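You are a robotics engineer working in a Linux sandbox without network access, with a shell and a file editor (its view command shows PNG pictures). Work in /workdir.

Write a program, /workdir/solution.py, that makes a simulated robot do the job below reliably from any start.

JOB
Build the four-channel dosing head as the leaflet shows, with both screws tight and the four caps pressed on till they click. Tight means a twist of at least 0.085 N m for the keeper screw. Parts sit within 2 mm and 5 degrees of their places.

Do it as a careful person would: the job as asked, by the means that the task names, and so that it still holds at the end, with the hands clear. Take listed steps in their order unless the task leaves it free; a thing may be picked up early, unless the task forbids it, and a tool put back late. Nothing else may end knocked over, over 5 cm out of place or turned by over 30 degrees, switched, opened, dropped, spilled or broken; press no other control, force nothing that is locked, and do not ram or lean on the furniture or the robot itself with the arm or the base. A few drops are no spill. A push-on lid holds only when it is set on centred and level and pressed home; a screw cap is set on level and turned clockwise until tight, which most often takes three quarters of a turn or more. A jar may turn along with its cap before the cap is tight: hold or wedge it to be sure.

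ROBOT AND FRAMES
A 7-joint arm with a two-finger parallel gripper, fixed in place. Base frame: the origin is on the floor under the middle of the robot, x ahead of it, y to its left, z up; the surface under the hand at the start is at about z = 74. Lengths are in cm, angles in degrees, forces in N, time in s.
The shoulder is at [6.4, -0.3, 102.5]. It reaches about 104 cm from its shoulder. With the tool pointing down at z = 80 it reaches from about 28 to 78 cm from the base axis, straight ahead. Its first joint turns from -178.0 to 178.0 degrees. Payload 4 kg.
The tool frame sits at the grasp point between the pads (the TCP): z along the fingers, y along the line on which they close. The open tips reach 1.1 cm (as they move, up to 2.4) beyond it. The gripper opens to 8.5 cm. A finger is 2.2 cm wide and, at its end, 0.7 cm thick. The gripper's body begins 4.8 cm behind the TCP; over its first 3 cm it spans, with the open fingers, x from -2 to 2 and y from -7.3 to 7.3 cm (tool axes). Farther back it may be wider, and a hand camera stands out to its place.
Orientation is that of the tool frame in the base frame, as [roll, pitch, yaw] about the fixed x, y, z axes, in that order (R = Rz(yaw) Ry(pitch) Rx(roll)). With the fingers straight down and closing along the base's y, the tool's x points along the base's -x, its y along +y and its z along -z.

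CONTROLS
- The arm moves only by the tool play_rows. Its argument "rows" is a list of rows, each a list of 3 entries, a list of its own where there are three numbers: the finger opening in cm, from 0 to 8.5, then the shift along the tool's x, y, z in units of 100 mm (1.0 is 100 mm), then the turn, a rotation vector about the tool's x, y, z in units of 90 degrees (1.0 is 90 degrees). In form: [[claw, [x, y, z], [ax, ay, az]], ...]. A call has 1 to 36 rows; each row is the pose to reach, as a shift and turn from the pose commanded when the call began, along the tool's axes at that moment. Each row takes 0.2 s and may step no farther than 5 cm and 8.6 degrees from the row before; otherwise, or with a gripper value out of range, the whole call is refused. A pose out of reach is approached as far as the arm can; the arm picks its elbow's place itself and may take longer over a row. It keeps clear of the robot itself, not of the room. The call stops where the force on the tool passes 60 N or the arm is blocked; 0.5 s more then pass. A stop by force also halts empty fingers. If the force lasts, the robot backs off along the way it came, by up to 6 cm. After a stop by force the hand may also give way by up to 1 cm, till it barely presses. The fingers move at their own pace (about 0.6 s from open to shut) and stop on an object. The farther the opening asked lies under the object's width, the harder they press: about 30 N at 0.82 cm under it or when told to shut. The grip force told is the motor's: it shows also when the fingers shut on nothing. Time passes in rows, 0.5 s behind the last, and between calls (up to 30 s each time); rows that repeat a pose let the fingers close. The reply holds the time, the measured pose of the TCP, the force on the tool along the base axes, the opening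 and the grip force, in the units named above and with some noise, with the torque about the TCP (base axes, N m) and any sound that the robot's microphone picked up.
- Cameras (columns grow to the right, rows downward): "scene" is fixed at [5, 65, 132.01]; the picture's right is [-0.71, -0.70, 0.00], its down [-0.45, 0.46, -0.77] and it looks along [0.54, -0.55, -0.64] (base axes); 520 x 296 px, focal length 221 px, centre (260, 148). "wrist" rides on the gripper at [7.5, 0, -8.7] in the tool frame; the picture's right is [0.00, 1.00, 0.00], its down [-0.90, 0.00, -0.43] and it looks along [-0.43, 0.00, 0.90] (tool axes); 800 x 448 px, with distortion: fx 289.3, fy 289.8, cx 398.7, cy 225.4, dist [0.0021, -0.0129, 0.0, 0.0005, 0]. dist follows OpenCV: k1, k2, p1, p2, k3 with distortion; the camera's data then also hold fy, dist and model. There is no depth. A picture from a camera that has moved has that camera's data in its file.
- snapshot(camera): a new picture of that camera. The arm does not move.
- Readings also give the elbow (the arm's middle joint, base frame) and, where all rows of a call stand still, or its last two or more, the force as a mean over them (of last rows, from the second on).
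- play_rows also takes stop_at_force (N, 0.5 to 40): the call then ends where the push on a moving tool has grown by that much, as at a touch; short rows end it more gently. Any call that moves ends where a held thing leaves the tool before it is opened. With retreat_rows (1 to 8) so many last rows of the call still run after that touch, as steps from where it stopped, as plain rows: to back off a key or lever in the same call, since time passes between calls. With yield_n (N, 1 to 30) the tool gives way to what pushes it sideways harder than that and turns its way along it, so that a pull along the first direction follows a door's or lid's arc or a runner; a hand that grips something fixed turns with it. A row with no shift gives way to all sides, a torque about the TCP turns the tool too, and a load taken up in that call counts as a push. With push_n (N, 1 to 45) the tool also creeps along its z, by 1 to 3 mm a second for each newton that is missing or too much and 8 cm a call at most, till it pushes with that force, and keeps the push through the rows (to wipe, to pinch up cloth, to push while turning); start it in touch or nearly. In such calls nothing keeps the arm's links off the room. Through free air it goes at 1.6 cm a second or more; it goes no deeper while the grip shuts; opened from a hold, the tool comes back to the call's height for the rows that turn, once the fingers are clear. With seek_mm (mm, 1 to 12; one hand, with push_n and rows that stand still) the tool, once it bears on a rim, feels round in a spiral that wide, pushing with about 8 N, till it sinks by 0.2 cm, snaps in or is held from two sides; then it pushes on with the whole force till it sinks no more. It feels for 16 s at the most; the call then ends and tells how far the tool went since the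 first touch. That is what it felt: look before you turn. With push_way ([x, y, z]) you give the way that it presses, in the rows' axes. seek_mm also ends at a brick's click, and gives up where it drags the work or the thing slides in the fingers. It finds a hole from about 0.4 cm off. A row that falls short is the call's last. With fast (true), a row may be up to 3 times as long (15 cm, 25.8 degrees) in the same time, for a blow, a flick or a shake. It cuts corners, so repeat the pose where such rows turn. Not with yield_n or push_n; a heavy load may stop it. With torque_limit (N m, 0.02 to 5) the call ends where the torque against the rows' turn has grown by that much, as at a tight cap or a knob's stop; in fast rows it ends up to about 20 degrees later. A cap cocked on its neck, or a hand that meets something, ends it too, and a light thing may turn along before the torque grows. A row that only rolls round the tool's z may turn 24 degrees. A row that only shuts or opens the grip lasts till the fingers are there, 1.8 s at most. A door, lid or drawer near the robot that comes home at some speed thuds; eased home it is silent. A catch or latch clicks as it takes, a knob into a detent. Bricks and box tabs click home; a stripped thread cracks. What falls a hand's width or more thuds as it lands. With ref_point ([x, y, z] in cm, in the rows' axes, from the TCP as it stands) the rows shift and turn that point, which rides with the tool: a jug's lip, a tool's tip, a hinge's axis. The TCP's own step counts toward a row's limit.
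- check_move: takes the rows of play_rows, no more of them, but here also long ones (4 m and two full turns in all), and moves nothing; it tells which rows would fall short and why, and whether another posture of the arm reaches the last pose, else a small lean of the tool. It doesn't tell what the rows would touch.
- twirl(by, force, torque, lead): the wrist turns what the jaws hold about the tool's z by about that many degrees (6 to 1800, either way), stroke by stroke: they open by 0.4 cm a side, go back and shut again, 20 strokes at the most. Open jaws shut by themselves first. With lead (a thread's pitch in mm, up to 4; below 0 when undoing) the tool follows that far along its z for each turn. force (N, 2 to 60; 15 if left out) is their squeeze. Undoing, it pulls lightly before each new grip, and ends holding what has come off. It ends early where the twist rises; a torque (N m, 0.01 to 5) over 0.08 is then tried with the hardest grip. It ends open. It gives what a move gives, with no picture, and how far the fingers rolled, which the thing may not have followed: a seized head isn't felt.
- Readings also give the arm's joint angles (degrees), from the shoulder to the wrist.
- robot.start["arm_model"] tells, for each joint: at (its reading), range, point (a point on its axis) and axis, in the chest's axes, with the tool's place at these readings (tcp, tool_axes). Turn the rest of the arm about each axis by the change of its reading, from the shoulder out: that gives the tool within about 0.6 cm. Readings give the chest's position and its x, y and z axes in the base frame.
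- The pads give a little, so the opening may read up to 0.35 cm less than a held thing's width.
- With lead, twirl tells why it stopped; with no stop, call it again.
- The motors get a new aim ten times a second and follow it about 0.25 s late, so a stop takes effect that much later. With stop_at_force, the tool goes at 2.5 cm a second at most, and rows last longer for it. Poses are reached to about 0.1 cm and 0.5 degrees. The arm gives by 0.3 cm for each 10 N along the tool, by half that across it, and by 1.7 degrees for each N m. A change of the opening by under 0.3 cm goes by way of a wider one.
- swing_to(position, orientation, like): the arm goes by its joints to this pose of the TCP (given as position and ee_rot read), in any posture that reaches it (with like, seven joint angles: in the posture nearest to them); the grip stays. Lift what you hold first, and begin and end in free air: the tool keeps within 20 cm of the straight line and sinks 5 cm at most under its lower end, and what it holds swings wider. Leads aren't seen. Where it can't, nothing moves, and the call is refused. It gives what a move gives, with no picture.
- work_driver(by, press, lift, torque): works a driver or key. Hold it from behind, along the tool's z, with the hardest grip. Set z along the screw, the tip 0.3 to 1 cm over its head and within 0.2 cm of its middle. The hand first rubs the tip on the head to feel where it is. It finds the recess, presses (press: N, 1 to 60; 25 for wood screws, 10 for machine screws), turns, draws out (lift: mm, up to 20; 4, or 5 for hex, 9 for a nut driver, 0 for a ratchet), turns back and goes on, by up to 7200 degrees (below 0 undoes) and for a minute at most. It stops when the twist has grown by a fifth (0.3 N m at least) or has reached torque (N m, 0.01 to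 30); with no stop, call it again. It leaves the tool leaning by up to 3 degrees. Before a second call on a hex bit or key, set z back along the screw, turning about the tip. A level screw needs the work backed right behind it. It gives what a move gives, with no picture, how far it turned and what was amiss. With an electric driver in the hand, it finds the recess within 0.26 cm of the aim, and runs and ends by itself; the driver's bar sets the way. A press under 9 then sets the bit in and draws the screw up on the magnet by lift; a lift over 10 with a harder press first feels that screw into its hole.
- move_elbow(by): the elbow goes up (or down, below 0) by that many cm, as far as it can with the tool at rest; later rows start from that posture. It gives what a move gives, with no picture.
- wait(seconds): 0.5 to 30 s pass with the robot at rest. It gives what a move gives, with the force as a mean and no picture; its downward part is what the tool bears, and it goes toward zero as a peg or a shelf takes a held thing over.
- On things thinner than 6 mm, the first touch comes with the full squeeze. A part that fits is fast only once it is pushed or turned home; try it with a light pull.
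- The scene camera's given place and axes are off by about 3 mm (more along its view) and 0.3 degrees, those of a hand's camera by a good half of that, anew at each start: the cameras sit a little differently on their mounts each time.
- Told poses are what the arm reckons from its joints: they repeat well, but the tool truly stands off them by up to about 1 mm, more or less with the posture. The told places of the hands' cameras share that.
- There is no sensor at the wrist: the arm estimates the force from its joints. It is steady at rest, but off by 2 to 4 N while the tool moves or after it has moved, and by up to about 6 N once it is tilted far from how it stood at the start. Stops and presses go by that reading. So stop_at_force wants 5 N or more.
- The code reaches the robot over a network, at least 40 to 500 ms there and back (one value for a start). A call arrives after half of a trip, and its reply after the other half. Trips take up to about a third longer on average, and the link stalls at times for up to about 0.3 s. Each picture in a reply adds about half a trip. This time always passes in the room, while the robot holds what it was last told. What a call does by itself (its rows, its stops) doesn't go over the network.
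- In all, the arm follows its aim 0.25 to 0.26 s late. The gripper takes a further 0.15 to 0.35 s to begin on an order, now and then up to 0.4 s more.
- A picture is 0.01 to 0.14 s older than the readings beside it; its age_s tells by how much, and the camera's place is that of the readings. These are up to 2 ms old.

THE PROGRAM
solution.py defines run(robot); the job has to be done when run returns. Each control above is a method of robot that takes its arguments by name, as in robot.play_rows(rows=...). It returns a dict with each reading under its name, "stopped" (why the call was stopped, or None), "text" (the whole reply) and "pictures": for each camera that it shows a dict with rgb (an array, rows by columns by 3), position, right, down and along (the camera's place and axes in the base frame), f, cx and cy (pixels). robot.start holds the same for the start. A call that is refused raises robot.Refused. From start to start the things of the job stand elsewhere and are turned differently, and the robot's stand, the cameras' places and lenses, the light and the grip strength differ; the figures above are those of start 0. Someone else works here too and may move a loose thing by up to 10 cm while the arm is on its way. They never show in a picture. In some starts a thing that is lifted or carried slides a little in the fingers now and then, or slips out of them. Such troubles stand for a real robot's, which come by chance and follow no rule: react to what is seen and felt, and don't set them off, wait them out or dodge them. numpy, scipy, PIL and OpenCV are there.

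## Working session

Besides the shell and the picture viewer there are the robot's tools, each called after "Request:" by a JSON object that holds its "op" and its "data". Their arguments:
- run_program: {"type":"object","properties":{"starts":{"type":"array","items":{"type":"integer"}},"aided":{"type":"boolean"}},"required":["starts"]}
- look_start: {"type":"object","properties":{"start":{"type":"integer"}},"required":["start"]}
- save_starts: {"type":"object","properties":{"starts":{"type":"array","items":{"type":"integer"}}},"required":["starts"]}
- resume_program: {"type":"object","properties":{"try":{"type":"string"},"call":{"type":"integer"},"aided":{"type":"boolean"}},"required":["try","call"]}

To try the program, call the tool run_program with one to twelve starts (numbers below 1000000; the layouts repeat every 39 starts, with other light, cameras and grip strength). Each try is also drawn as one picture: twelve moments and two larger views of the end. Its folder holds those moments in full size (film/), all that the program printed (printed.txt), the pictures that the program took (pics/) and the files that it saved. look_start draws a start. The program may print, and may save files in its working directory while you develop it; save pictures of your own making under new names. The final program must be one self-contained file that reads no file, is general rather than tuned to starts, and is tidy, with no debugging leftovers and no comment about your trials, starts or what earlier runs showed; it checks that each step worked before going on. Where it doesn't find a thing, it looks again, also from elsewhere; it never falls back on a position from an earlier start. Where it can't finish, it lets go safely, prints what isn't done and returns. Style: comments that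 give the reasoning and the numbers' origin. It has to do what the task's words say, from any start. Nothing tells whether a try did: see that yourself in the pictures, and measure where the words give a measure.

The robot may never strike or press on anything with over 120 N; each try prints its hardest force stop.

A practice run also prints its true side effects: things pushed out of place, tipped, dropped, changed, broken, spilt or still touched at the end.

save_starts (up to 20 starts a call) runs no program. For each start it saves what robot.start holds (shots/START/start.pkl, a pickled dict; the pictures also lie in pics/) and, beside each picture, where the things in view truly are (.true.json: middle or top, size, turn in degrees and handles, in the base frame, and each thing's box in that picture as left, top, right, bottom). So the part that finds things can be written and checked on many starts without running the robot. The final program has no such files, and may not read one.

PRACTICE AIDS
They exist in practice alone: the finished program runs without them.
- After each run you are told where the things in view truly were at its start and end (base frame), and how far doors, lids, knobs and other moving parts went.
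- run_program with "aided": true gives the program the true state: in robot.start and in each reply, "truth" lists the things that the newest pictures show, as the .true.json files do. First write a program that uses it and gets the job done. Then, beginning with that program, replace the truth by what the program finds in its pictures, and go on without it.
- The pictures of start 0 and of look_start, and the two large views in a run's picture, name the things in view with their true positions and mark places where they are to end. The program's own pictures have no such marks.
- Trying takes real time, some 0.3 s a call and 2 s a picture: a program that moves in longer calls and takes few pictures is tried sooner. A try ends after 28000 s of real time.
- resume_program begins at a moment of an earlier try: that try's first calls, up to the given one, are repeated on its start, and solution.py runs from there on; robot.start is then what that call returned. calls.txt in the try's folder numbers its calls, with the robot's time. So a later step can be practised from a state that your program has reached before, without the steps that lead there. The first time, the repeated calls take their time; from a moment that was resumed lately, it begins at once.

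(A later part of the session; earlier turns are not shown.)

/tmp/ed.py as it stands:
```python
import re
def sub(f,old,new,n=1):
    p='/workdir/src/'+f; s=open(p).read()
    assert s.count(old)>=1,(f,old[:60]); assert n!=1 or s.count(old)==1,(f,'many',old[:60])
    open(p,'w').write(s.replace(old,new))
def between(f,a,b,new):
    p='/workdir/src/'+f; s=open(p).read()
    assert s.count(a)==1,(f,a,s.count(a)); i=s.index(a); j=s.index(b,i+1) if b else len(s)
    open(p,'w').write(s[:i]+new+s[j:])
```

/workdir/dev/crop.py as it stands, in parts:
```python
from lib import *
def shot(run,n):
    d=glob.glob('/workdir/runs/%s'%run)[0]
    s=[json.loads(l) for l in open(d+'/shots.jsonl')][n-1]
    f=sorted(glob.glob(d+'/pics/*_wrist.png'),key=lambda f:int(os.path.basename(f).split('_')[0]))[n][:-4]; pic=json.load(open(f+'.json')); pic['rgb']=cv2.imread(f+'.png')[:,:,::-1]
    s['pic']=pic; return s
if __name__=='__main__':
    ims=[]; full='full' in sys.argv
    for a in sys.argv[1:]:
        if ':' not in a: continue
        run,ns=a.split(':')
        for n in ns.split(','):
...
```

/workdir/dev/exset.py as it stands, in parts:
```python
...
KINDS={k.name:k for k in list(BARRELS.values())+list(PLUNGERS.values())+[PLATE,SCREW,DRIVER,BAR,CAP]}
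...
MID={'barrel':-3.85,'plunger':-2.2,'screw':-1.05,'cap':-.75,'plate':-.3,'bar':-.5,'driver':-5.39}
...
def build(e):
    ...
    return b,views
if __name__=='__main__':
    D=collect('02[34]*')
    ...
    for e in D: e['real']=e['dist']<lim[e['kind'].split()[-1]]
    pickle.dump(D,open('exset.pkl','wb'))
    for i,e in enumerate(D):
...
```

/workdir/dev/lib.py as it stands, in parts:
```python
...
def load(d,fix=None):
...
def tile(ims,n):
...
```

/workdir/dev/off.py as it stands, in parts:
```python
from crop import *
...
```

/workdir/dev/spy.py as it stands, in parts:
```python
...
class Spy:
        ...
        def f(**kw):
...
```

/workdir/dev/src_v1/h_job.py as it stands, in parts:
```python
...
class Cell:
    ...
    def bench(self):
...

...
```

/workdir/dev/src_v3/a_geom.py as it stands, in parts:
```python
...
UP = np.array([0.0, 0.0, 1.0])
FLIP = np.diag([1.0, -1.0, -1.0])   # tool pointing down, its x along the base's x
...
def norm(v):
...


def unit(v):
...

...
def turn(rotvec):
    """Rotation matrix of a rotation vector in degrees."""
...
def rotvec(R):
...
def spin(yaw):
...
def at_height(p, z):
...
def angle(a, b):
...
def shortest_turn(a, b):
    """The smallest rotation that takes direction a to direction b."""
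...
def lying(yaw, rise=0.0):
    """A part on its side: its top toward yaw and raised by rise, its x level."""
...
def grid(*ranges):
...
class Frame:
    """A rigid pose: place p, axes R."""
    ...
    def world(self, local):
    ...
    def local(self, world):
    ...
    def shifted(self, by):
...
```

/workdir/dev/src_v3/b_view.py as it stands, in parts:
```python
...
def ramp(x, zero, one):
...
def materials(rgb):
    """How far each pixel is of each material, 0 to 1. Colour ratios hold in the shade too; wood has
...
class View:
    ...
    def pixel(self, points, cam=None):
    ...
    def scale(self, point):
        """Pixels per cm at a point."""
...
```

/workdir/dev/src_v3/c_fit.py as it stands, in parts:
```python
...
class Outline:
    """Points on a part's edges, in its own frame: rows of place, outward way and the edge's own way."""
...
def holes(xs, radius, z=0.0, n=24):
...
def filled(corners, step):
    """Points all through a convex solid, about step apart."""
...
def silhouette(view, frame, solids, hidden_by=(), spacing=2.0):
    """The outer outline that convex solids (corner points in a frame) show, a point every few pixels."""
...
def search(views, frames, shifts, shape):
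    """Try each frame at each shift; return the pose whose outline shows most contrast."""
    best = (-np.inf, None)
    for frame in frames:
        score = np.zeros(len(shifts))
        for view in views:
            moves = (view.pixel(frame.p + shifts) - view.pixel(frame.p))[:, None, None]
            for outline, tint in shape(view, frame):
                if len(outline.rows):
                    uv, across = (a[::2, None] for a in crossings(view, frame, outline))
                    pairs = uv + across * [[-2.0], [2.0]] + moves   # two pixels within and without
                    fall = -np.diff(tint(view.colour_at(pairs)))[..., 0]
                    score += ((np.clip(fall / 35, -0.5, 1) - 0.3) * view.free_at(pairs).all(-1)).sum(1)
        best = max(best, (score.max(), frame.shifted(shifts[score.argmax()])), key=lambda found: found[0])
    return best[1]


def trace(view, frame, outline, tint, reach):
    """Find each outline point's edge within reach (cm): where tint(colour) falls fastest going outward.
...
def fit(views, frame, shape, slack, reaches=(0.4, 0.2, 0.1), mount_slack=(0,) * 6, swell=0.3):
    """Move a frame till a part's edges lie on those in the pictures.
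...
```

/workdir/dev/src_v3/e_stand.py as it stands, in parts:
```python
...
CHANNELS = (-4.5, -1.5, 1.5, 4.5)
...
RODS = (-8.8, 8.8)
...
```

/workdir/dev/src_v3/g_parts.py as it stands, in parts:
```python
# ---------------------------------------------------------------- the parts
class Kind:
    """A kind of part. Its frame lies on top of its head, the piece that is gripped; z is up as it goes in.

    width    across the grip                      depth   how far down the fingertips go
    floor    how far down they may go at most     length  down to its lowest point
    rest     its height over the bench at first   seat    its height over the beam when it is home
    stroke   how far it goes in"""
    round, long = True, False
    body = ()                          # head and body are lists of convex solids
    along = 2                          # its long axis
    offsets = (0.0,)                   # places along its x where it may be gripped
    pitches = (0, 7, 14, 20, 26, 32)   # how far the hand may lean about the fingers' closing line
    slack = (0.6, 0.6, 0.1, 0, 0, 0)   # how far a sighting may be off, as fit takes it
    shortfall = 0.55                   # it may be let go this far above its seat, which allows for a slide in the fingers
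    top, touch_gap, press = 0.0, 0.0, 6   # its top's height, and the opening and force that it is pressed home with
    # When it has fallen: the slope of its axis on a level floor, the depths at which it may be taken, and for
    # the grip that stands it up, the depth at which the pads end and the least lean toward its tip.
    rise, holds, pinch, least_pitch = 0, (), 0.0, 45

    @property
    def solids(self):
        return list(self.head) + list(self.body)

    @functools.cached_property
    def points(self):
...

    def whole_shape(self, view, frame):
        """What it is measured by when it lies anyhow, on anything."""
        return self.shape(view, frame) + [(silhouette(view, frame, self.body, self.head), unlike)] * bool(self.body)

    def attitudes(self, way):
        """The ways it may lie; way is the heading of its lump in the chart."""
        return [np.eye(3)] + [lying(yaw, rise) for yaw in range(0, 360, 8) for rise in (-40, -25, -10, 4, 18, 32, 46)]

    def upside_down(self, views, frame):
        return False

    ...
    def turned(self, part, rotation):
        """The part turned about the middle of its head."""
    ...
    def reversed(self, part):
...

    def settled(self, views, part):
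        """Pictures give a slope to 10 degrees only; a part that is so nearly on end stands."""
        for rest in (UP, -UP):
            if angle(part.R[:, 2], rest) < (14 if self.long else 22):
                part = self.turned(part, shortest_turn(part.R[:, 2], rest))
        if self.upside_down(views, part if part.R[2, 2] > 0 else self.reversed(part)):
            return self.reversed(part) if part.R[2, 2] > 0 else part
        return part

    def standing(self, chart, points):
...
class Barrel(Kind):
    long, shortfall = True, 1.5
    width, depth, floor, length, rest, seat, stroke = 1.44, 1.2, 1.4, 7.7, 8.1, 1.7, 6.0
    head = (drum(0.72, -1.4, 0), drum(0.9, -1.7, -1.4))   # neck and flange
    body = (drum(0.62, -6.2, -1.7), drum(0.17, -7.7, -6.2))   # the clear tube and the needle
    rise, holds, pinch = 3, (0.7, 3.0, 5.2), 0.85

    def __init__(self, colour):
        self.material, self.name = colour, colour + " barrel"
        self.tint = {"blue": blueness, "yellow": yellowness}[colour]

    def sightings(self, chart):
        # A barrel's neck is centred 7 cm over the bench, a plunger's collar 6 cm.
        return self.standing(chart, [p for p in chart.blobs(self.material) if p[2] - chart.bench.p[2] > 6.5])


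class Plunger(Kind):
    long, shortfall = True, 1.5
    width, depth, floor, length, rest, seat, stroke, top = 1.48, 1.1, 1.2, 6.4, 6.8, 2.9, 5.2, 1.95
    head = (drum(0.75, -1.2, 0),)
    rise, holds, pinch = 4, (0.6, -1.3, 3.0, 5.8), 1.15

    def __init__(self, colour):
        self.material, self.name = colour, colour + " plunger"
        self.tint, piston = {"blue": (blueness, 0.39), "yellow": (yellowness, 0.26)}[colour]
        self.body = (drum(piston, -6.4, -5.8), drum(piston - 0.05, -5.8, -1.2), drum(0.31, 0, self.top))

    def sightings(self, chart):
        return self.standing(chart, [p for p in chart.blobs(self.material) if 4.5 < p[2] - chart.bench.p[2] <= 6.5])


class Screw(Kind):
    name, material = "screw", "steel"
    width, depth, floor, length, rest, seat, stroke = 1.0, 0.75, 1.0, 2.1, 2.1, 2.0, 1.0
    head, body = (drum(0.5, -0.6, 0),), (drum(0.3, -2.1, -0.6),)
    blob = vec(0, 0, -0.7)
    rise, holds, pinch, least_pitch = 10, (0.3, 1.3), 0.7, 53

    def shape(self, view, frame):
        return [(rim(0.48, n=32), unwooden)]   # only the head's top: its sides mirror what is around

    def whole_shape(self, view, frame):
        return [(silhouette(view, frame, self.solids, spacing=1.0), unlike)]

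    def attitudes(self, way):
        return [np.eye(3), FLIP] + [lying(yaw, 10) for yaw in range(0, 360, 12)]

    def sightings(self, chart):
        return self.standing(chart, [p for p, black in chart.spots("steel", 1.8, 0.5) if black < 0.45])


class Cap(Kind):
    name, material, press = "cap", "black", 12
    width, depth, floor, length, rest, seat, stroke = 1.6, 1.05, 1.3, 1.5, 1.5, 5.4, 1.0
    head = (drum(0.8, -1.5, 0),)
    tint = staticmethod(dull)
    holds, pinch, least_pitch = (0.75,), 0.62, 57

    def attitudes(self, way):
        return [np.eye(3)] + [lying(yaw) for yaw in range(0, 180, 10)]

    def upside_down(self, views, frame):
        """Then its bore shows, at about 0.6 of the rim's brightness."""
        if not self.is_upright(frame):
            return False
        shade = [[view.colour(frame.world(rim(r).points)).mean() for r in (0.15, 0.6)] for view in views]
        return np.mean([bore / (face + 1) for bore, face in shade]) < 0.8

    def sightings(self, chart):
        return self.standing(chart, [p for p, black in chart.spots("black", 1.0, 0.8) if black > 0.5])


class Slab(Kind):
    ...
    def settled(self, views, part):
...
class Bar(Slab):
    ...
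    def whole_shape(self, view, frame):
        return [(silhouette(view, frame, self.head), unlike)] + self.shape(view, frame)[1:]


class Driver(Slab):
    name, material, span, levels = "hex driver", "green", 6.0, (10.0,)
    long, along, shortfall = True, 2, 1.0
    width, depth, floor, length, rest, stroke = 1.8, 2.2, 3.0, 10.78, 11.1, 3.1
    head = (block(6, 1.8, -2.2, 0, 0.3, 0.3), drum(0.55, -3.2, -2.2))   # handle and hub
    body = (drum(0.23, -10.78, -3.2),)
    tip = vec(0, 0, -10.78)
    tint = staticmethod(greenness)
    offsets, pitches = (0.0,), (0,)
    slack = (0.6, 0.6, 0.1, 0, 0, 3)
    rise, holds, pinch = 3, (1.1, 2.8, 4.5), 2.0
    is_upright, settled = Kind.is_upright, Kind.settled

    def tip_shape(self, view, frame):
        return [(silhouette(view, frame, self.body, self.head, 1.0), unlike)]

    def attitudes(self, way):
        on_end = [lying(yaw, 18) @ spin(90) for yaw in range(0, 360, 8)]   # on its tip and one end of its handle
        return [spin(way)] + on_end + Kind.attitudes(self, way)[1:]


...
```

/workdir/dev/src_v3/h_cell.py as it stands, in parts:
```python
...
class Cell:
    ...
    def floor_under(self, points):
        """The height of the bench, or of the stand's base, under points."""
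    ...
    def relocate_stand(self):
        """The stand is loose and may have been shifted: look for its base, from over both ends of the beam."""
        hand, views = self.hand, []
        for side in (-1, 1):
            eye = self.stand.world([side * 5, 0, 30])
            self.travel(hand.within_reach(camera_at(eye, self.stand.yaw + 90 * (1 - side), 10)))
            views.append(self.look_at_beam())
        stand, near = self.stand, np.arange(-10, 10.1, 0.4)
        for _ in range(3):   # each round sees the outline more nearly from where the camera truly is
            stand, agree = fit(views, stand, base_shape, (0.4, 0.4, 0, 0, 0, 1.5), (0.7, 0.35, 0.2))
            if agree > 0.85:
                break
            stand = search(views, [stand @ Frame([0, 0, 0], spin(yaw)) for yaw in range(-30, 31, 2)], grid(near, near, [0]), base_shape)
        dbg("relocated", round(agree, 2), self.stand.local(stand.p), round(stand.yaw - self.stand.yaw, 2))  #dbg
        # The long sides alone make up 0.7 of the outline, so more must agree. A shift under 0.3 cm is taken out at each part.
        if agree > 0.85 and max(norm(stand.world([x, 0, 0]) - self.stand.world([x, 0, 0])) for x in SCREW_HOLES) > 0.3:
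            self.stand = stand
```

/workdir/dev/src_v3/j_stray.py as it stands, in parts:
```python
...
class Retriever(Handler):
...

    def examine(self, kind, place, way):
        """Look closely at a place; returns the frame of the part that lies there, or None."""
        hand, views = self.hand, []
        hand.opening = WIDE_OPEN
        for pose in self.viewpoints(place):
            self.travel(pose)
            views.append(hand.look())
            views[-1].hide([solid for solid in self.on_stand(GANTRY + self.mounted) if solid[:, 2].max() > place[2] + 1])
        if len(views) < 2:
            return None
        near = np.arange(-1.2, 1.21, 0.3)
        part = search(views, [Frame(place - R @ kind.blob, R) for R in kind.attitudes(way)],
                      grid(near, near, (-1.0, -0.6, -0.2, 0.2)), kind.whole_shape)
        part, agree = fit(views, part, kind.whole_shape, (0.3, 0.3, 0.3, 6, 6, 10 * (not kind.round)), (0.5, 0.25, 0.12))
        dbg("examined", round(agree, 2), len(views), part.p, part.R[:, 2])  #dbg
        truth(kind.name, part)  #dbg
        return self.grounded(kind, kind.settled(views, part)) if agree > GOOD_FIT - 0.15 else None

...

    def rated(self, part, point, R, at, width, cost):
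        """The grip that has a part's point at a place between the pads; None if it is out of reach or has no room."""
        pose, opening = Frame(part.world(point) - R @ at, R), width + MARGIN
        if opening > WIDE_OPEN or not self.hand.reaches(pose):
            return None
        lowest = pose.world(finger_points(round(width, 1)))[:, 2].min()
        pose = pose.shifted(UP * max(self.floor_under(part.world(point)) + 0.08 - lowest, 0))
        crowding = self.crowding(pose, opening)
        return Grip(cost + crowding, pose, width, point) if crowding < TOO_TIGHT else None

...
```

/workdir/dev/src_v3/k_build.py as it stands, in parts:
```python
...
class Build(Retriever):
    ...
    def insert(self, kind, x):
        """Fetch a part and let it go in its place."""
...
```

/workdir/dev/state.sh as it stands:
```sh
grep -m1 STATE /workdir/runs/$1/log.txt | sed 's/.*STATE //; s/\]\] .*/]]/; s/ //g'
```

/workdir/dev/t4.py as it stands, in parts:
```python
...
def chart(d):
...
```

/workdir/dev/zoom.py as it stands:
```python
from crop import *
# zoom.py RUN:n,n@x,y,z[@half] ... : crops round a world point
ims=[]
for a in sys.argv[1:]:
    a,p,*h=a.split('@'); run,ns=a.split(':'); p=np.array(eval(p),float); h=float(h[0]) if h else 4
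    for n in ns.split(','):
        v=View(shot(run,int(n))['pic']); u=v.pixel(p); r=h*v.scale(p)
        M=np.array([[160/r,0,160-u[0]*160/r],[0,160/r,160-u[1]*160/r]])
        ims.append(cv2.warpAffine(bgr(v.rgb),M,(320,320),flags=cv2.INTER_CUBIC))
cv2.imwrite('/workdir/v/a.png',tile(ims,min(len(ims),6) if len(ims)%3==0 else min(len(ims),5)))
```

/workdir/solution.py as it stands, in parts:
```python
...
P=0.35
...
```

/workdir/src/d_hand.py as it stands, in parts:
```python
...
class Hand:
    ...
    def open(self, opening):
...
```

View /workdir/v/a.png

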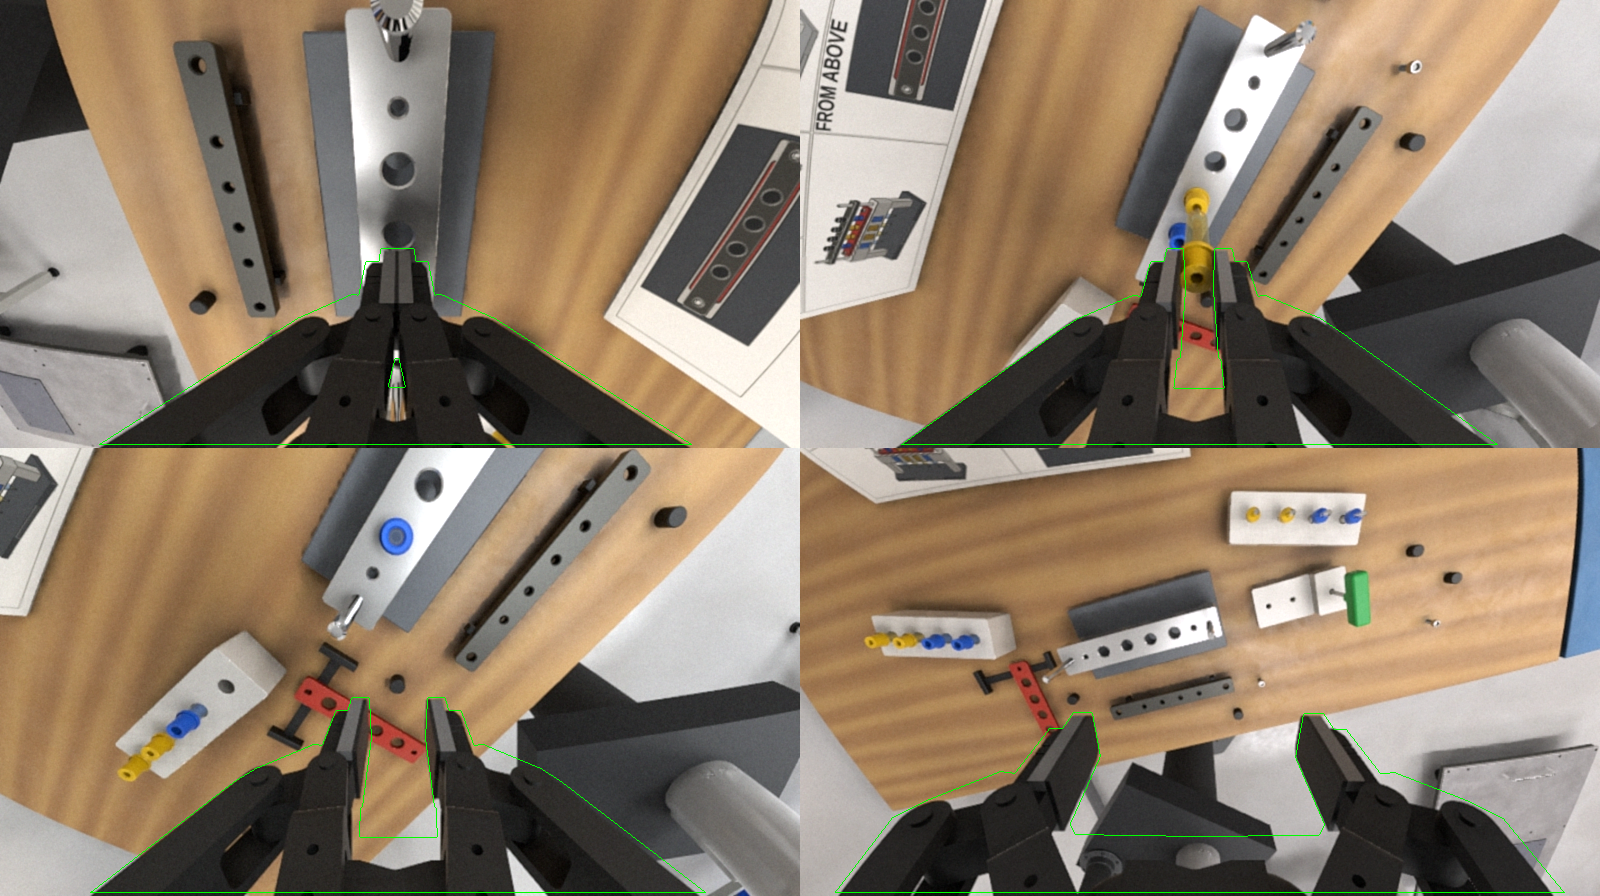

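```bash
cd /workdir/dev; cat > /tmp/e2.py <<'E'
import sys; sys.path.insert(0,'/tmp')
from ed import *
g='g_parts.py'
sub(g,'''    # When it has fallen: the slope of its axis on a level floor, the depths at which it may be taken, and for
''','''    # When it has fallen: the slope of its axis on a level floor, the points at which it may be taken, and for
''')
sub(g,'''class Kind:
''','''def on_axis(*depths):
    return [-UP * depth for depth in depths]


class Kind:
''')
between(g,'''    def attitudes(self, way):
        """The ways it may lie;''','    def upside_down(self, views, frame):\n        return False','''    def lyings(self, way):
        """The ways it may lie on a level floor; way is the heading of its lump in the chart."""
        return [lying(yaw, self.rise) for yaw in range(0, 360, 6)] + [np.eye(3), FLIP] * (not self.long)

    def leanings(self, way):
        """The ways it may lie on other things."""
        return [lying(yaw, rise) for yaw in range(0, 360, 8) for rise in (-40, -25, -10, 4, 18, 32, 46)]

''')
sub(g,'rise, holds, pinch = 3, (0.7, 3.0, 5.2), 0.85','rise, holds, pinch = 3, on_axis(0.7, 3.0, 5.2), 0.85')
sub(g,'rise, holds, pinch = 4, (0.6, -1.3, 3.0, 5.8), 1.15','rise, holds, pinch = 4, on_axis(0.6, -1.3, 3.0, 5.8), 1.15')
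sub(g,'10, (0.3, 1.3), 0.7, 53','10, on_axis(0.3, 1.3), 0.7, 53')
sub(g,'''    def attitudes(self, way):
        return [np.eye(3), FLIP] + [lying(yaw, 10) for yaw in range(0, 360, 12)]
''','''    def leanings(self, way):
        return [lying(yaw, rise) for yaw in range(0, 360, 15) for rise in (-15, 10, 35, 60)]
''')
sub(g,'(0.75,), 0.62, 57','on_axis(0.75), 0.62, 57')
sub(g,'''    def attitudes(self, way):
        return [np.eye(3)] + [lying(yaw) for yaw in range(0, 180, 10)]
''','''    def whole_shape(self, view, frame):
        return [(silhouette(view, frame, self.head), unlike)]   # the stand's base is nearly as dark

    def leanings(self, way):
        return [np.eye(3)] + [lying(yaw, rise) for yaw in range(0, 360, 15) for rise in (0, 40)]
''')
sub(g,'''    def attitudes(self, way):
        return [spin(way + yaw) @ turn([0, pitch, 0]) @ turn([roll, 0, 0])
                for yaw in (-6, -3, 0, 3, 6) for pitch in range(-48, 49, 6) for roll in (-22, 0, 22)]
''','''    def lyings(self, way):
        return [spin(way + yaw) @ turn([roll, 0, 0]) for yaw in range(-9, 10, 3) for roll in (0, 90)]

    def leanings(self, way):
        return [spin(way + yaw) @ turn([0, pitch, 0]) @ turn([roll, 0, 0])
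                for yaw in (-6, -3, 0, 3, 6) for pitch in range(-48, 49, 6) for roll in (-50, -22, 0, 22, 50)]
''')
sub(g,'rise, holds, pinch = 3, (1.1, 2.8, 4.5), 2.0','rise, holds, pinch = 0, on_axis(1.1, 2.8, 4.5), 2.0')
sub(g,'is_upright, settled = Kind.is_upright, Kind.settled','is_upright, settled, leanings = Kind.is_upright, Kind.settled, Kind.leanings')
between(g,'''    def attitudes(self, way):
        on_end''','\n\nBARRELS','''    def lyings(self, way):
        """Flat, or on its tip and one end of its handle."""
        return Kind.lyings(self, way) + [lying(yaw, 18) @ spin(90) for yaw in range(0, 360, 6)]
''')
j='j_stray.py'
between(j,'    def examine(self, kind, place, way):','    def rated(','''    def recognise(self, kind, views, place, way):
        """The pose in which a part best explains pictures of a place, as (share of its outline that agrees, frame)."""
        near, corners = np.arange(-1.5, 1.51, 0.3), np.concatenate(kind.solids)
        floors = set(self.floor_under(place + grid((-1, 1), (-1, 1), (0,))))

        def there(attitudes):
            return [Frame(place - R @ kind.blob, R) for R in attitudes]

        on_floor = [Frame(at_height(part.p, z - (corners @ part.R.T)[:, 2].min()), part.R)
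                    for part in there(kind.lyings(way)) for z in floors]
        found = []
        # Any pose at all fits a little better than the true one with fewer freedoms; the handicap makes up for that.
        for frames, heights, shape, shifts, turns, handicap in (
                (there([spin(way)]), np.arange(-1.2, 1.21, 0.3), kind.shape, (0.3, 0.3, 0.3), (0, 0, 6), 0),
                (on_floor, [0], kind.whole_shape, (0.3, 0.3, 0.02), (0.5, 0.5, 6), 0),
                (there(kind.leanings(way)), (-1.0, -0.6, -0.2, 0.2), kind.whole_shape, (0.3, 0.3, 0.3), (6, 6, 6), 0.08)):
            part = search(views, frames, grid(near, near, heights), shape)
            if kind.along == 0:   # a slab's lump may be any piece of it
                part = search(views, [part @ Frame([x, 0, 0]) for x in np.arange(-8, 8.1, 0.25)], np.zeros((1, 3)), shape)
            axes = np.abs(part.R.T)
            part = fit(views, part, shape, np.r_[axes @ shifts, axes @ turns * [1, 1, not kind.round]], (0.5, 0.25, 0.12))[0]
            # A third of the pictures may show a holder in front of it.
            agree = np.mean(sorted(fit([view], part, shape, [0] * 6, (0.12,))[1] for view in views)[len(views) // 3:])
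            sunk = part.world(corners)[:, 2].min() < self.bench.p[2] - 0.5
            found.append((0.0 if sunk else agree - handicap, part))
        self.families = found  #dbg
        return max(found, key=lambda guess: guess[0])

''')
E
python /tmp/e2.py; cat > exrun.py <<'E'
from exset import *
import multiprocessing as mp
D=pickle.load(open('exset.pkl','rb'))
def one(i):
    e=D[i]; b,views=build(e); k=KINDS[e['kind']]; t=e['truth']
    way=(t['yaw']+2 if t else 0) if not k.round else 0
    t0=time.time(); a,p=b.recognise(k,views,e['place'],way); dt=time.time()-t0
    s='%3d %s %-8s old %.2f fam %s'%(i,e['run'][2:].replace('_start',':'),e['kind'].split()[-1],e['old'],' '.join('%.2f'%f[0] for f in b.families))
    if e['real']:
        c=p.world([0,0,MID[e['kind'].split()[-1]]]); err=np.array(t['centre'])-c
        s+=' err %s tilt %d/%.0f'%(err.round(1),t['tilt'],angle(p.R[:,2],UP))+' BAD'*int(norm(err)>.35)+' LOW'*int(a<.55)
    else: s+=' FALSE'+' HIGH'*int(a>.45)
    return s+' %.0fs'%dt
if __name__=='__main__':
    I=eval(sys.argv[1])
    with mp.Pool(2) as P:
        for s in P.imap(one,I): print(s,flush=True)
E
OMP_NUM_THREADS=1 OPENBLAS_NUM_THREADS=1 timeout 560 python exrun.py "[0,1,6,7,8,9,11,13,19,21,22,26,33,35,47,54,58,68,70,88,112,113,119,123,125,127,128,132,135,137,157,158,163,175,177,179,182,185,187,188,189,191,196,202,224,225,226]"
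```

```text
  0 3:10 bar      old 0.41 fam 0.80 0.76 0.71 err [ 0.1 -0.1 -0.1] tilt 3/0 21s
  1 3:10 bar      old 0.70 fam 0.70 0.18 0.65 err [ 0.  -0.1 -0. ] tilt 3/0 21s
  6 3:15 plate    old 0.87 fam 0.26 0.33 0.83 err [ 0.  -0.1 -0.1] tilt 157/23 16s
  7 3:15 driver   old 0.82 fam 0.00 0.45 0.77 err [ 0.  -0.  -0.1] tilt 103/103 9s
  8 3:15 driver   old 0.66 fam 0.00 0.74 0.62 err [-0.  -0.  -0.2] tilt 90/92 10s
  9 3:15 driver   old 0.20 fam 0.59 0.33 0.26 err [0.2 0.1 0. ] tilt 0/0 10s
 11 3:15 driver   old 0.73 fam 0.91 0.21 0.41 err [ 0.  -0.1  0.1] tilt 0/0 9s
 13 3:19 barrel   old 0.86 fam 0.00 0.92 0.85 err [-0.1 -0.  -0.1] tilt 87/88 7s
 19 3:7 driver   old 0.38 fam 0.00 0.78 0.33 err [-0.1  0.1  0. ] tilt 72/72 9s
 21 4:22 barrel   old 0.64 fam 0.93 0.27 0.10 err [-0.1  0.1 -0.1] tilt 0/0 6s
 22 4:22 barrel   old 0.60 fam 0.00 0.42 0.56 err [-0.   0.2 -0. ] tilt 106/106 6s
 26 4:22 driver   old 0.72 fam 0.00 0.90 0.77 err [-0.1  0.3 -0.1] tilt 90/90 9s
 33 4:22 plunger  old 0.54 fam 0.00 0.29 0.52 err [-0.1  0.2 -0.1] tilt 120/120 LOW 7s
 35 4:22 bar      old 0.35 fam 0.33 0.24 0.30 err [-0.6 -0.4 -0.5] tilt 90/0 BAD LOW 21s
 47 4:22 bar      old 0.30 fam 0.32 0.29 0.26 err [ 0.6  0.6 -0.8] tilt 90/0 BAD LOW 22s
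 54 4:22 cap      old 0.27 fam 0.71 0.85 0.33 err [-0.1  0.2 -0.1] tilt 0/180 1s
 58 4:22 cap      old 0.40 fam 0.79 0.88 0.71 err [-0.   0.2 -0.1] tilt 0/180 1s
 68 4:22 cap      old 0.30 fam 0.75 0.88 0.81 err [-0.1  0.2 -0.1] tilt 0/0 1s
 70 4:22 cap      old 0.35 fam 0.69 0.89 0.26 err [-0.1  0.2 -0.1] tilt 0/0 1s
 88 4:24 screw    old 0.35 fam 0.00 0.35 0.33 err [ 0.  -0.2 -0.2] tilt 81/80 LOW 2s
112 4:26 barrel   old 0.52 fam 0.96 0.13 0.27 err [-0.  -0.1  0. ] tilt 3/0 7s
113 4:26 barrel   old 0.22 fam 0.89 0.21 0.15 err [ 0.1 -0.1 -0.1] tilt 0/0 7s
119 4:26 cap      old 0.88 fam 0.36 0.96 0.87 err [ 0. -0. -0.] tilt 90/90 1s
123 4:26 cap      old 0.43 fam 1.00 1.00 0.41 err [ 0.1 -0.1 -0.1] tilt 180/0 1s
125 4:26 cap      old 0.42 fam 0.97 0.98 0.91 err [ 0.1 -0.1 -0.1] tilt 180/180 1s
127 4:27 barrel   old 0.50 fam 0.00 0.89 0.51 err [ 0.1  0.1 -0. ] tilt 87/87 5s
128 4:27 barrel   old 0.28 fam 1.00 0.13 0.17 err [-0.1  0.1 -0.1] tilt 0/0 7s
132 4:27 barrel   old 0.44 fam 0.00 0.87 0.45 err [ 0.   0.1 -0. ] tilt 87/87 5s
135 4:27 barrel   old 0.48 fam 0.00 0.88 0.45 err [ 0.   0.1 -0. ] tilt 87/87 5s
137 4:27 screw    old 0.66 fam 0.48 0.19 0.66 err [ 0.   0.1 -0.2] tilt 74/73 2s
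157 4:27 bar      old 0.50 fam 0.71 0.79 0.75 err [-0.   0.1 -0.1] tilt 173/2 21s
158 4:27 bar      old 0.25 fam 0.12 0.12 0.00 err [ 3.7 -1.2  1.5] tilt 173/0 BAD LOW 21s
163 4:27 bar      old 0.22 fam 0.00 0.19 0.00 err [0.6 0.3 0.8] tilt 173/91 BAD LOW 21s
175 4:29 plunger  old 0.72 fam 0.00 0.21 0.67 err [ 0.2  0.  -0.1] tilt 79/80 7s
177 4:29 cap      old 0.95 fam 0.53 0.88 0.85 err [ 0.2  0.  -0. ] tilt 89/90 1s
179 4:30 barrel   old 0.79 fam 0.33 0.28 0.72 err [-0.1  0.1 -0.1] tilt 87/86 7s
182 4:30 barrel   old 0.19 fam 0.95 0.23 0.28 err [-0.1  0.1 -0.1] tilt 0/0 7s
185 4:30 barrel   old 0.60 fam 0.00 0.34 0.60 err [-0.1  0.1 -0.1] tilt 104/104 7s
187 4:30 screw    old 0.77 fam 0.00 0.83 0.74 err [-0.   0.1 -0.1] tilt 80/80 2s
188 4:30 screw    old 0.61 fam 0.00 0.63 0.56 err [-0.1  0.2 -0.1] tilt 80/80 2s
189 4:30 screw    old 0.83 fam 0.95 0.80 0.72 err [-0.   0.1 -0.1] tilt 0/0 2s
191 4:30 bar      old 0.74 fam 0.80 0.34 0.71 err [-0.1  0.1  0. ] tilt 0/0 20s
196 4:31 barrel   old 0.23 fam 1.00 0.32 0.15 err [ 0.   0.1 -0.1] tilt 0/0 7s
202 4:32 barrel   old 0.22 fam 1.00 0.14 0.20 err [ 0.  -0.1 -0.1] tilt 0/0 6s
224 4:32 plate    old 0.87 fam 0.89 0.89 0.81 err [ 0.1 -0.1 -0.1] tilt 0/0 15s
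225 4:32 plate    old 0.80 fam 0.91 0.55 0.82 err [ 0.1 -0.2 -0.1] tilt 0/0 15s
226 4:32 bar      old 0.40 fam 0.61 0.39 0.62 err [ 0.1 -0.1 -0.1] tilt 0/5 21s
```

```bash
cd /workdir/dev; cat > exshow.py <<'E'
from exset import *
D=pickle.load(open('exset.pkl','rb'))
ims=[]
for a in sys.argv[1:]:
    i,f,h=a.split(','); e=D[int(i)]; h=float(h); b,views=build(e); k=KINDS[e['kind']]; t=e['truth']
    b.recognise(k,views,e['place'],(t['yaw']+2 if t else 0) if not k.round else 0); p=b.families[int(f)][1]
    print(t,p.p,p.R)
    for v in views:
        u=v.pixel(p.p); r=h*v.scale(p.p); s=250/r
        M=np.array([[s,0,250-u[0]*s],[0,s,250-u[1]*s]]); im=cv2.warpAffine(bgr(v.rgb*(.6+.4*v.free[...,None])),M,(500,500),flags=cv2.INTER_CUBIC)
        for o,tint in k.whole_shape(v,p):
            if len(o.rows):
                for q in v.pixel(p.world(o.points)): cv2.circle(im,tuple(np.rint(M@np.r_[q,1]).astype(int)),1,(0,255,0),-1)
                for q in trace(v,p,o,tint,.12)[2]: cv2.circle(im,tuple(np.rint(M@np.r_[q,1]).astype(int)),1,(0,0,255),-1)
        ims.append(im)
cv2.imwrite('/workdir/v/a.png',tile(ims,3))
E
python exshow.py 35,1,12 88,1,2
```

```text
{'name': 'drive bar', 'centre': [36.2, 35.9, 75.2], 'size': [20.0, 2.4, 1.0], 'yaw': -40.0, 'tilt': 90, 'foot_top_z': [74.0, 76.4]} [36.47 36.55 76.59] [[ 0.76  0.64  0.01]
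 [-0.64  0.76 -0.  ]
 [-0.01 -0.    1.  ]]
{'name': 'keeper screw', 'centre': [67.2, 20.5, 74.4], 'size': [1.0, 1.0, 2.1], 'yaw': 28.0, 'tilt': 81, 'foot_top_z': [73.5, 75.3]} [67.95 20.   74.81] [[ 0.68 -0.11  0.73]
 [ 0.73  0.13 -0.67]
 [-0.02  0.99  0.17]]
```

View /workdir/v/a.png

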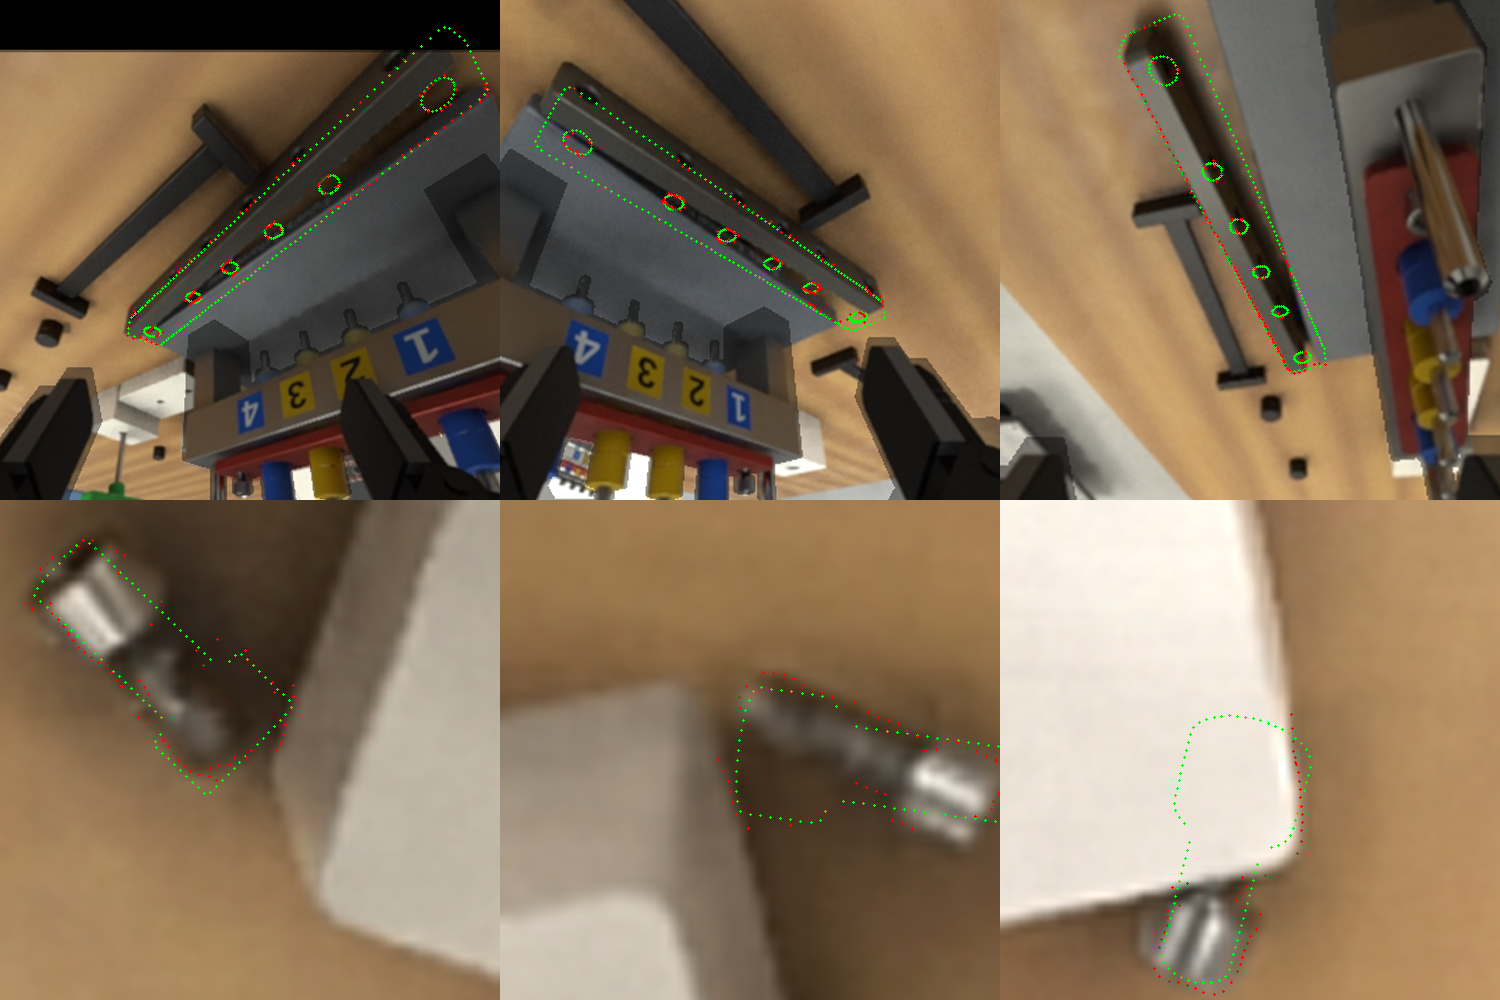

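```bash
cd /workdir/dev; cat > /tmp/e3.py <<'E'
import sys; sys.path.insert(0,'/tmp')
from ed import *
c='c_fit.py'
sub(c,'''    """Try each frame at each shift; return the pose whose outline shows most contrast."""
    best = (-np.inf, None)
''','''    """Shift each frame to where its outline shows most contrast; returns these poses, the best first."""
    found = []
''')
sub(c,'''        best = max(best, (score.max(), frame.shifted(shifts[score.argmax()])), key=lambda found: found[0])
    return best[1]
''','''        found.append((score.max(), frame.shifted(shifts[score.argmax()])))
    return [frame for _, frame in sorted(found, key=lambda pair: -pair[0])]
''')
sub('h_cell.py','''            stand = search(views, [stand @ Frame([0, 0, 0], spin(yaw)) for yaw in range(-30, 31, 2)], grid(near, near, [0]), base_shape)
''','''            turned = [stand @ Frame([0, 0, 0], spin(yaw)) for yaw in range(-30, 31, 2)]
            stand = search(views, turned, grid(near, near, [0]), base_shape)[0]
''')
g='g_parts.py'
sub(g,'''        return [(silhouette(view, frame, self.head), unlike)] + self.shape(view, frame)[1:]
''','''        facing = unit(frame.local(view.cam.p))[2]
        rims = holes(CHANNELS, 0.4, -(facing < 0) * 1.0) + holes(RODS, 0.5, -(facing < 0) * 1.0)
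        return [(silhouette(view, frame, self.head), unlike), (rims if abs(facing) > 0.4 else Outline([]), greyness)]
''')
sub(g,'''                part = self.turned(part, shortest_turn(part.R[:, 2], rest))
        if self.upside_down(views, part if part.R[2, 2] > 0 else self.reversed(part)):
            return self.reversed(part) if part.R[2, 2] > 0 else part
        return part
''','''                part = self.turned(part, shortest_turn(part.R[:, 2], rest))
        return part
''')
sub(g,'''    def upside_down(self, views, frame):
        """Then its bore shows''','''    def settled(self, views, part):
        part = super().settled(views, part if part.R[2, 2] > 0 else self.reversed(part))
        return self.reversed(part) if self.upside_down(views, part) else part

    def upside_down(self, views, frame):
        """Then its bore shows''')
sub(g,'''    def upside_down(self, views, frame):
        return False
''','''    def match(self, views, frame, shape):
        """The share of its outline that pictures bear out, where they show its colour; a third of them may be blocked."""
        head = frame.world(self.middle + 0.8 * (filled(self.head[0][::5], 0.4) - self.middle))
        colour = [materials(view.colour(head))[self.material].mean() for view in views]
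        shares = [fit([view], frame, shape, [0] * 6, (0.12,))[1] for view in views] * ramp(np.array(colour), 0.1, 0.6)
        return np.sort(shares)[len(views) // 3:].mean()

    def upside_down(self, views, frame):
        return False
''')
j='j_stray.py'
between(j,'            part = search(views, frames, grid(near, near, heights), shape)','        self.families = found','''            ranked = search(views, frames, grid(near, near, heights), shape)
            unlike_the_best = [part for part in ranked if norm(rotvec(part.R.T @ ranked[0].R)) > 60]
            for part in ranked[:1] + unlike_the_best[:1]:
                if kind.along == 0:   # a slab's lump may be any piece of it
                    part = search(views, [part @ Frame([x, 0, 0]) for x in np.arange(-8, 8.1, 0.25)], np.zeros((1, 3)), shape)[0]
                axes = np.abs(part.R.T)
                part = fit(views, part, shape, np.r_[axes @ shifts, axes @ turns * [1, 1, not kind.round]], (0.5, 0.25, 0.12))[0]
                sunk = part.world(corners)[:, 2].min() < self.bench.p[2] - 0.5
                found.append((0.0 if sunk else kind.match(views, part, shape) - handicap, part))
''')
E
python /tmp/e3.py; export OMP_NUM_THREADS=1 OPENBLAS_NUM_THREADS=1; timeout 560 python exrun.py "[0,1,6,7,9,19,22,33,35,47,54,68,88,119,127,137,157,158,175,179,185,187,188,189,191,224,225,226]+[i for i,e in enumerate(D) if not e['real'] and e['kind'] in('cap','screw')]" | grep -v "FALSE [0-9]"
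```

```text
multiprocessing.pool.RemoteTraceback: 
"""
Traceback (most recent call last):
  File "/workdir/dev/exrun.py", line 7, in one
    t0=time.time(); a,p=b.recognise(k,views,e['place'],way); dt=time.time()-t0
                        ~~~~~~~~~~~^^^^^^^^^^^^^^^^^^^^^^^^
  File "/workdir/src/j_stray.py", line 79, in recognise
    ranked = search(views, frames, grid(near, near, heights), shape)
  File "/workdir/src/c_fit.py", line 118, in search
    for outline, tint in shape(view, frame):
                         ~~~~~^^^^^^^^^^^^^
  File "/workdir/src/g_parts.py", line 221, in whole_shape
    rims = holes(CHANNELS, 0.4, -(facing < 0) * 1.0) + holes(RODS, 0.5, -(facing < 0) * 1.0)
                                ^^^^^^^^^^^^^
TypeError: The numpy boolean negative, the `-` operator, is not supported, use the `~` operator or the logical_not function instead.
"""

The above exception was the direct cause of the following exception:

Traceback (most recent call last):
  File "/workdir/dev/exrun.py", line 17, in <module>
    for s in P.imap(one,I): print(s,flush=True)
             ~~~~~~^^^^^^^
TypeError: The numpy boolean negative, the `-` operator, is not supported, use the `~` operator or the logical_not function instead.
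```

```bash
cd /workdir/dev; cat > /tmp/e4.py <<'E'
import sys; sys.path.insert(0,'/tmp')
from ed import *
g='g_parts.py'
sub(g,'''        rims = holes(CHANNELS, 0.4, -(facing < 0) * 1.0) + holes(RODS, 0.5, -(facing < 0) * 1.0)
''','''        face = 0.0 if facing > 0 else -self.length
        rims = holes(CHANNELS, 0.4, face) + holes(RODS, 0.5, face)
''')
E
python /tmp/e4.py; export OMP_NUM_THREADS=1 OPENBLAS_NUM_THREADS=1; timeout 560 python exrun.py "[0,1,6,7,9,19,22,33,35,47,54,68,88,119,127,137,157,158,175,179,185,187,188,189,191,224,225,226]+[i for i,e in enumerate(D) if not e['real'] and e['kind'] in('cap','screw')]" | grep -v "FALSE [0-9]"
```

```text
  0 3:10 bar      old 0.41 fam 0.80 0.76 0.42 0.71 0.00 err [ 0.1 -0.1 -0.1] tilt 3/0 20s
  1 3:10 bar      old 0.70 fam 0.70 0.38 0.18 0.65 0.00 err [ 0.  -0.1 -0. ] tilt 3/0 20s
  6 3:15 plate    old 0.87 fam 0.26 0.33 0.26 0.83 0.00 err [ 0.  -0.1 -0.1] tilt 157/23 18s
  7 3:15 driver   old 0.82 fam 0.00 0.45 0.23 0.77 0.00 err [ 0.  -0.  -0.1] tilt 103/103 9s
  9 3:15 driver   old 0.20 fam 0.59 0.13 0.13 0.26 0.14 err [0.2 0.1 0. ] tilt 0/0 10s
 19 3:7 driver   old 0.38 fam 0.00 0.78 0.37 0.33 0.06 err [-0.1  0.1  0. ] tilt 72/72 10s
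 22 4:22 barrel   old 0.60 fam 0.00 0.42 0.19 0.56 0.00 err [-0.   0.2 -0. ] tilt 106/106 7s
 33 4:22 plunger  old 0.54 fam 0.00 0.29 0.26 0.52 0.00 err [-0.1  0.2 -0.1] tilt 120/120 LOW 7s
 35 4:22 bar      old 0.35 fam 0.33 0.66 0.24 0.46 0.29 err [-0.1  0.1 -0. ] tilt 90/90 21s
 47 4:22 bar      old 0.30 fam 0.25 0.81 0.29 0.26 0.33 err [ 0.4 -0.3 -0. ] tilt 90/91 BAD 21s
 54 4:22 cap      old 0.27 fam 0.71 0.85 0.83 0.33 0.24 err [-0.1  0.2 -0.1] tilt 0/180 1s
 68 4:22 cap      old 0.30 fam 0.75 0.88 0.88 0.81 0.32 err [-0.1  0.2 -0.1] tilt 0/0 1s
 88 4:24 screw    old 0.35 fam 0.00 0.19 0.59 0.18 0.52 err [ 0.1 -0.1 -0.2] tilt 81/80 2s
119 4:26 cap      old 0.88 fam 0.36 0.96 0.95 0.87 0.87 err [ 0. -0. -0.] tilt 90/90 1s
127 4:27 barrel   old 0.50 fam 0.00 0.89 0.50 0.51 0.47 err [ 0.1  0.1 -0. ] tilt 87/87 5s
137 4:27 screw    old 0.66 fam 0.02 0.06 0.08 0.66 -0.02 err [ 0.   0.1 -0.2] tilt 74/73 2s
157 4:27 bar      old 0.50 fam 0.71 0.79 0.30 0.75 0.67 err [-0.   0.1 -0.1] tilt 173/2 21s
158 4:27 bar      old 0.25 fam 0.08 0.11 0.02 0.00 0.00 err [2.1 0.1 0.8] tilt 173/88 BAD LOW 21s
175 4:29 plunger  old 0.72 fam 0.00 0.14 0.07 0.67 0.21 err [ 0.2  0.  -0.1] tilt 79/80 7s
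179 4:30 barrel   old 0.79 fam 0.33 0.19 0.09 0.72 0.28 err [-0.1  0.1 -0.1] tilt 87/86 7s
185 4:30 barrel   old 0.60 fam 0.00 0.34 0.11 0.60 0.24 err [-0.1  0.1 -0.1] tilt 104/104 7s
187 4:30 screw    old 0.77 fam 0.00 0.83 0.17 0.74 0.10 err [-0.   0.1 -0.1] tilt 80/80 2s
188 4:30 screw    old 0.61 fam 0.00 0.62 0.19 0.56 0.22 err [-0.1  0.2 -0.1] tilt 80/80 2s
189 4:30 screw    old 0.83 fam 0.95 0.80 0.22 0.72 0.56 err [-0.   0.1 -0.1] tilt 0/0 2s
191 4:30 bar      old 0.74 fam 0.80 0.33 0.33 0.71 0.00 err [-0.1  0.1  0. ] tilt 0/0 20s
224 4:32 plate    old 0.87 fam 0.89 0.89 0.52 0.81 0.00 err [ 0.1 -0.1 -0.1] tilt 0/0 17s
225 4:32 plate    old 0.80 fam 0.91 0.55 0.24 0.82 0.27 err [ 0.1 -0.2 -0.1] tilt 0/0 17s
226 4:32 bar      old 0.40 fam 0.61 0.14 0.26 0.62 0.25 err [ 0.1 -0.1 -0.1] tilt 0/5 20s
 61 4:22 cap      old 0.41 fam 0.36 0.45 0.43 0.33 0.31 FALSE HIGH 1s
 65 4:22 cap      old 0.19 fam 0.00 0.43 0.46 0.00 0.00 FALSE HIGH 1s
 66 4:22 cap      old 0.51 fam 0.32 0.30 0.45 0.33 0.27 FALSE HIGH 1s
 77 4:22 cap      old 0.30 fam 0.25 0.48 0.30 0.33 0.16 FALSE HIGH 1s
 82 4:22 cap      old 0.31 fam 0.00 0.51 0.26 0.33 0.50 FALSE HIGH 1s
```

```bash
cd /workdir/dev; cat t14.py | head -30; python zoom.py 024_start27:24,25,26@38,43.5,75@9 024_start32:24,25,26@42,50,75@9
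```

```text
from off import *
b=state('023_start13',90,'plunger 2'); true=b.stand
for off,dy in (((3,4,0),12),((-6,2,0),-20),((.5,.4,0),1),((8,-5,0),5),((0,0,0),0)):
    b.stand=Frame(true.world(off),true.R@spin(dy)); pics=[102,103]; b.travel=lambda g:None; b.hand.look=lambda: b.view(pics.pop(0)); b.relocate_stand(); print(true.local(b.stand.p),b.stand.yaw-true.yaw)
b=state('023_start19',36,'barrel 2'); kind=BARRELS['yellow']; ax=unit([.94,-.35,.04]); part=Frame([56.1,26.26,76.68],lying(heading(ax),3))
part=b.grounded(kind,part); b.chart.forget(part.world(kind.points))
def ff(grips):
    for g in sorted(filter(None,grips),key=lambda g:g.cost)[:12]:
        y,l=yaw_and_lean(g.pose.R); print(round(g.cost,1),round(wrap(y-b.stand.yaw)),round(norm(l)),round(g.width,1),g.point[2],'skew',round(np.degrees(np.arcsin(abs(g.pose.R[:,1]@part.R[:,2])))),round(b.crowding(g.pose,g.width+1.2),1),b.way_in(g))
b.first_feasible=ff; b.shifting_grip(kind,part)
```

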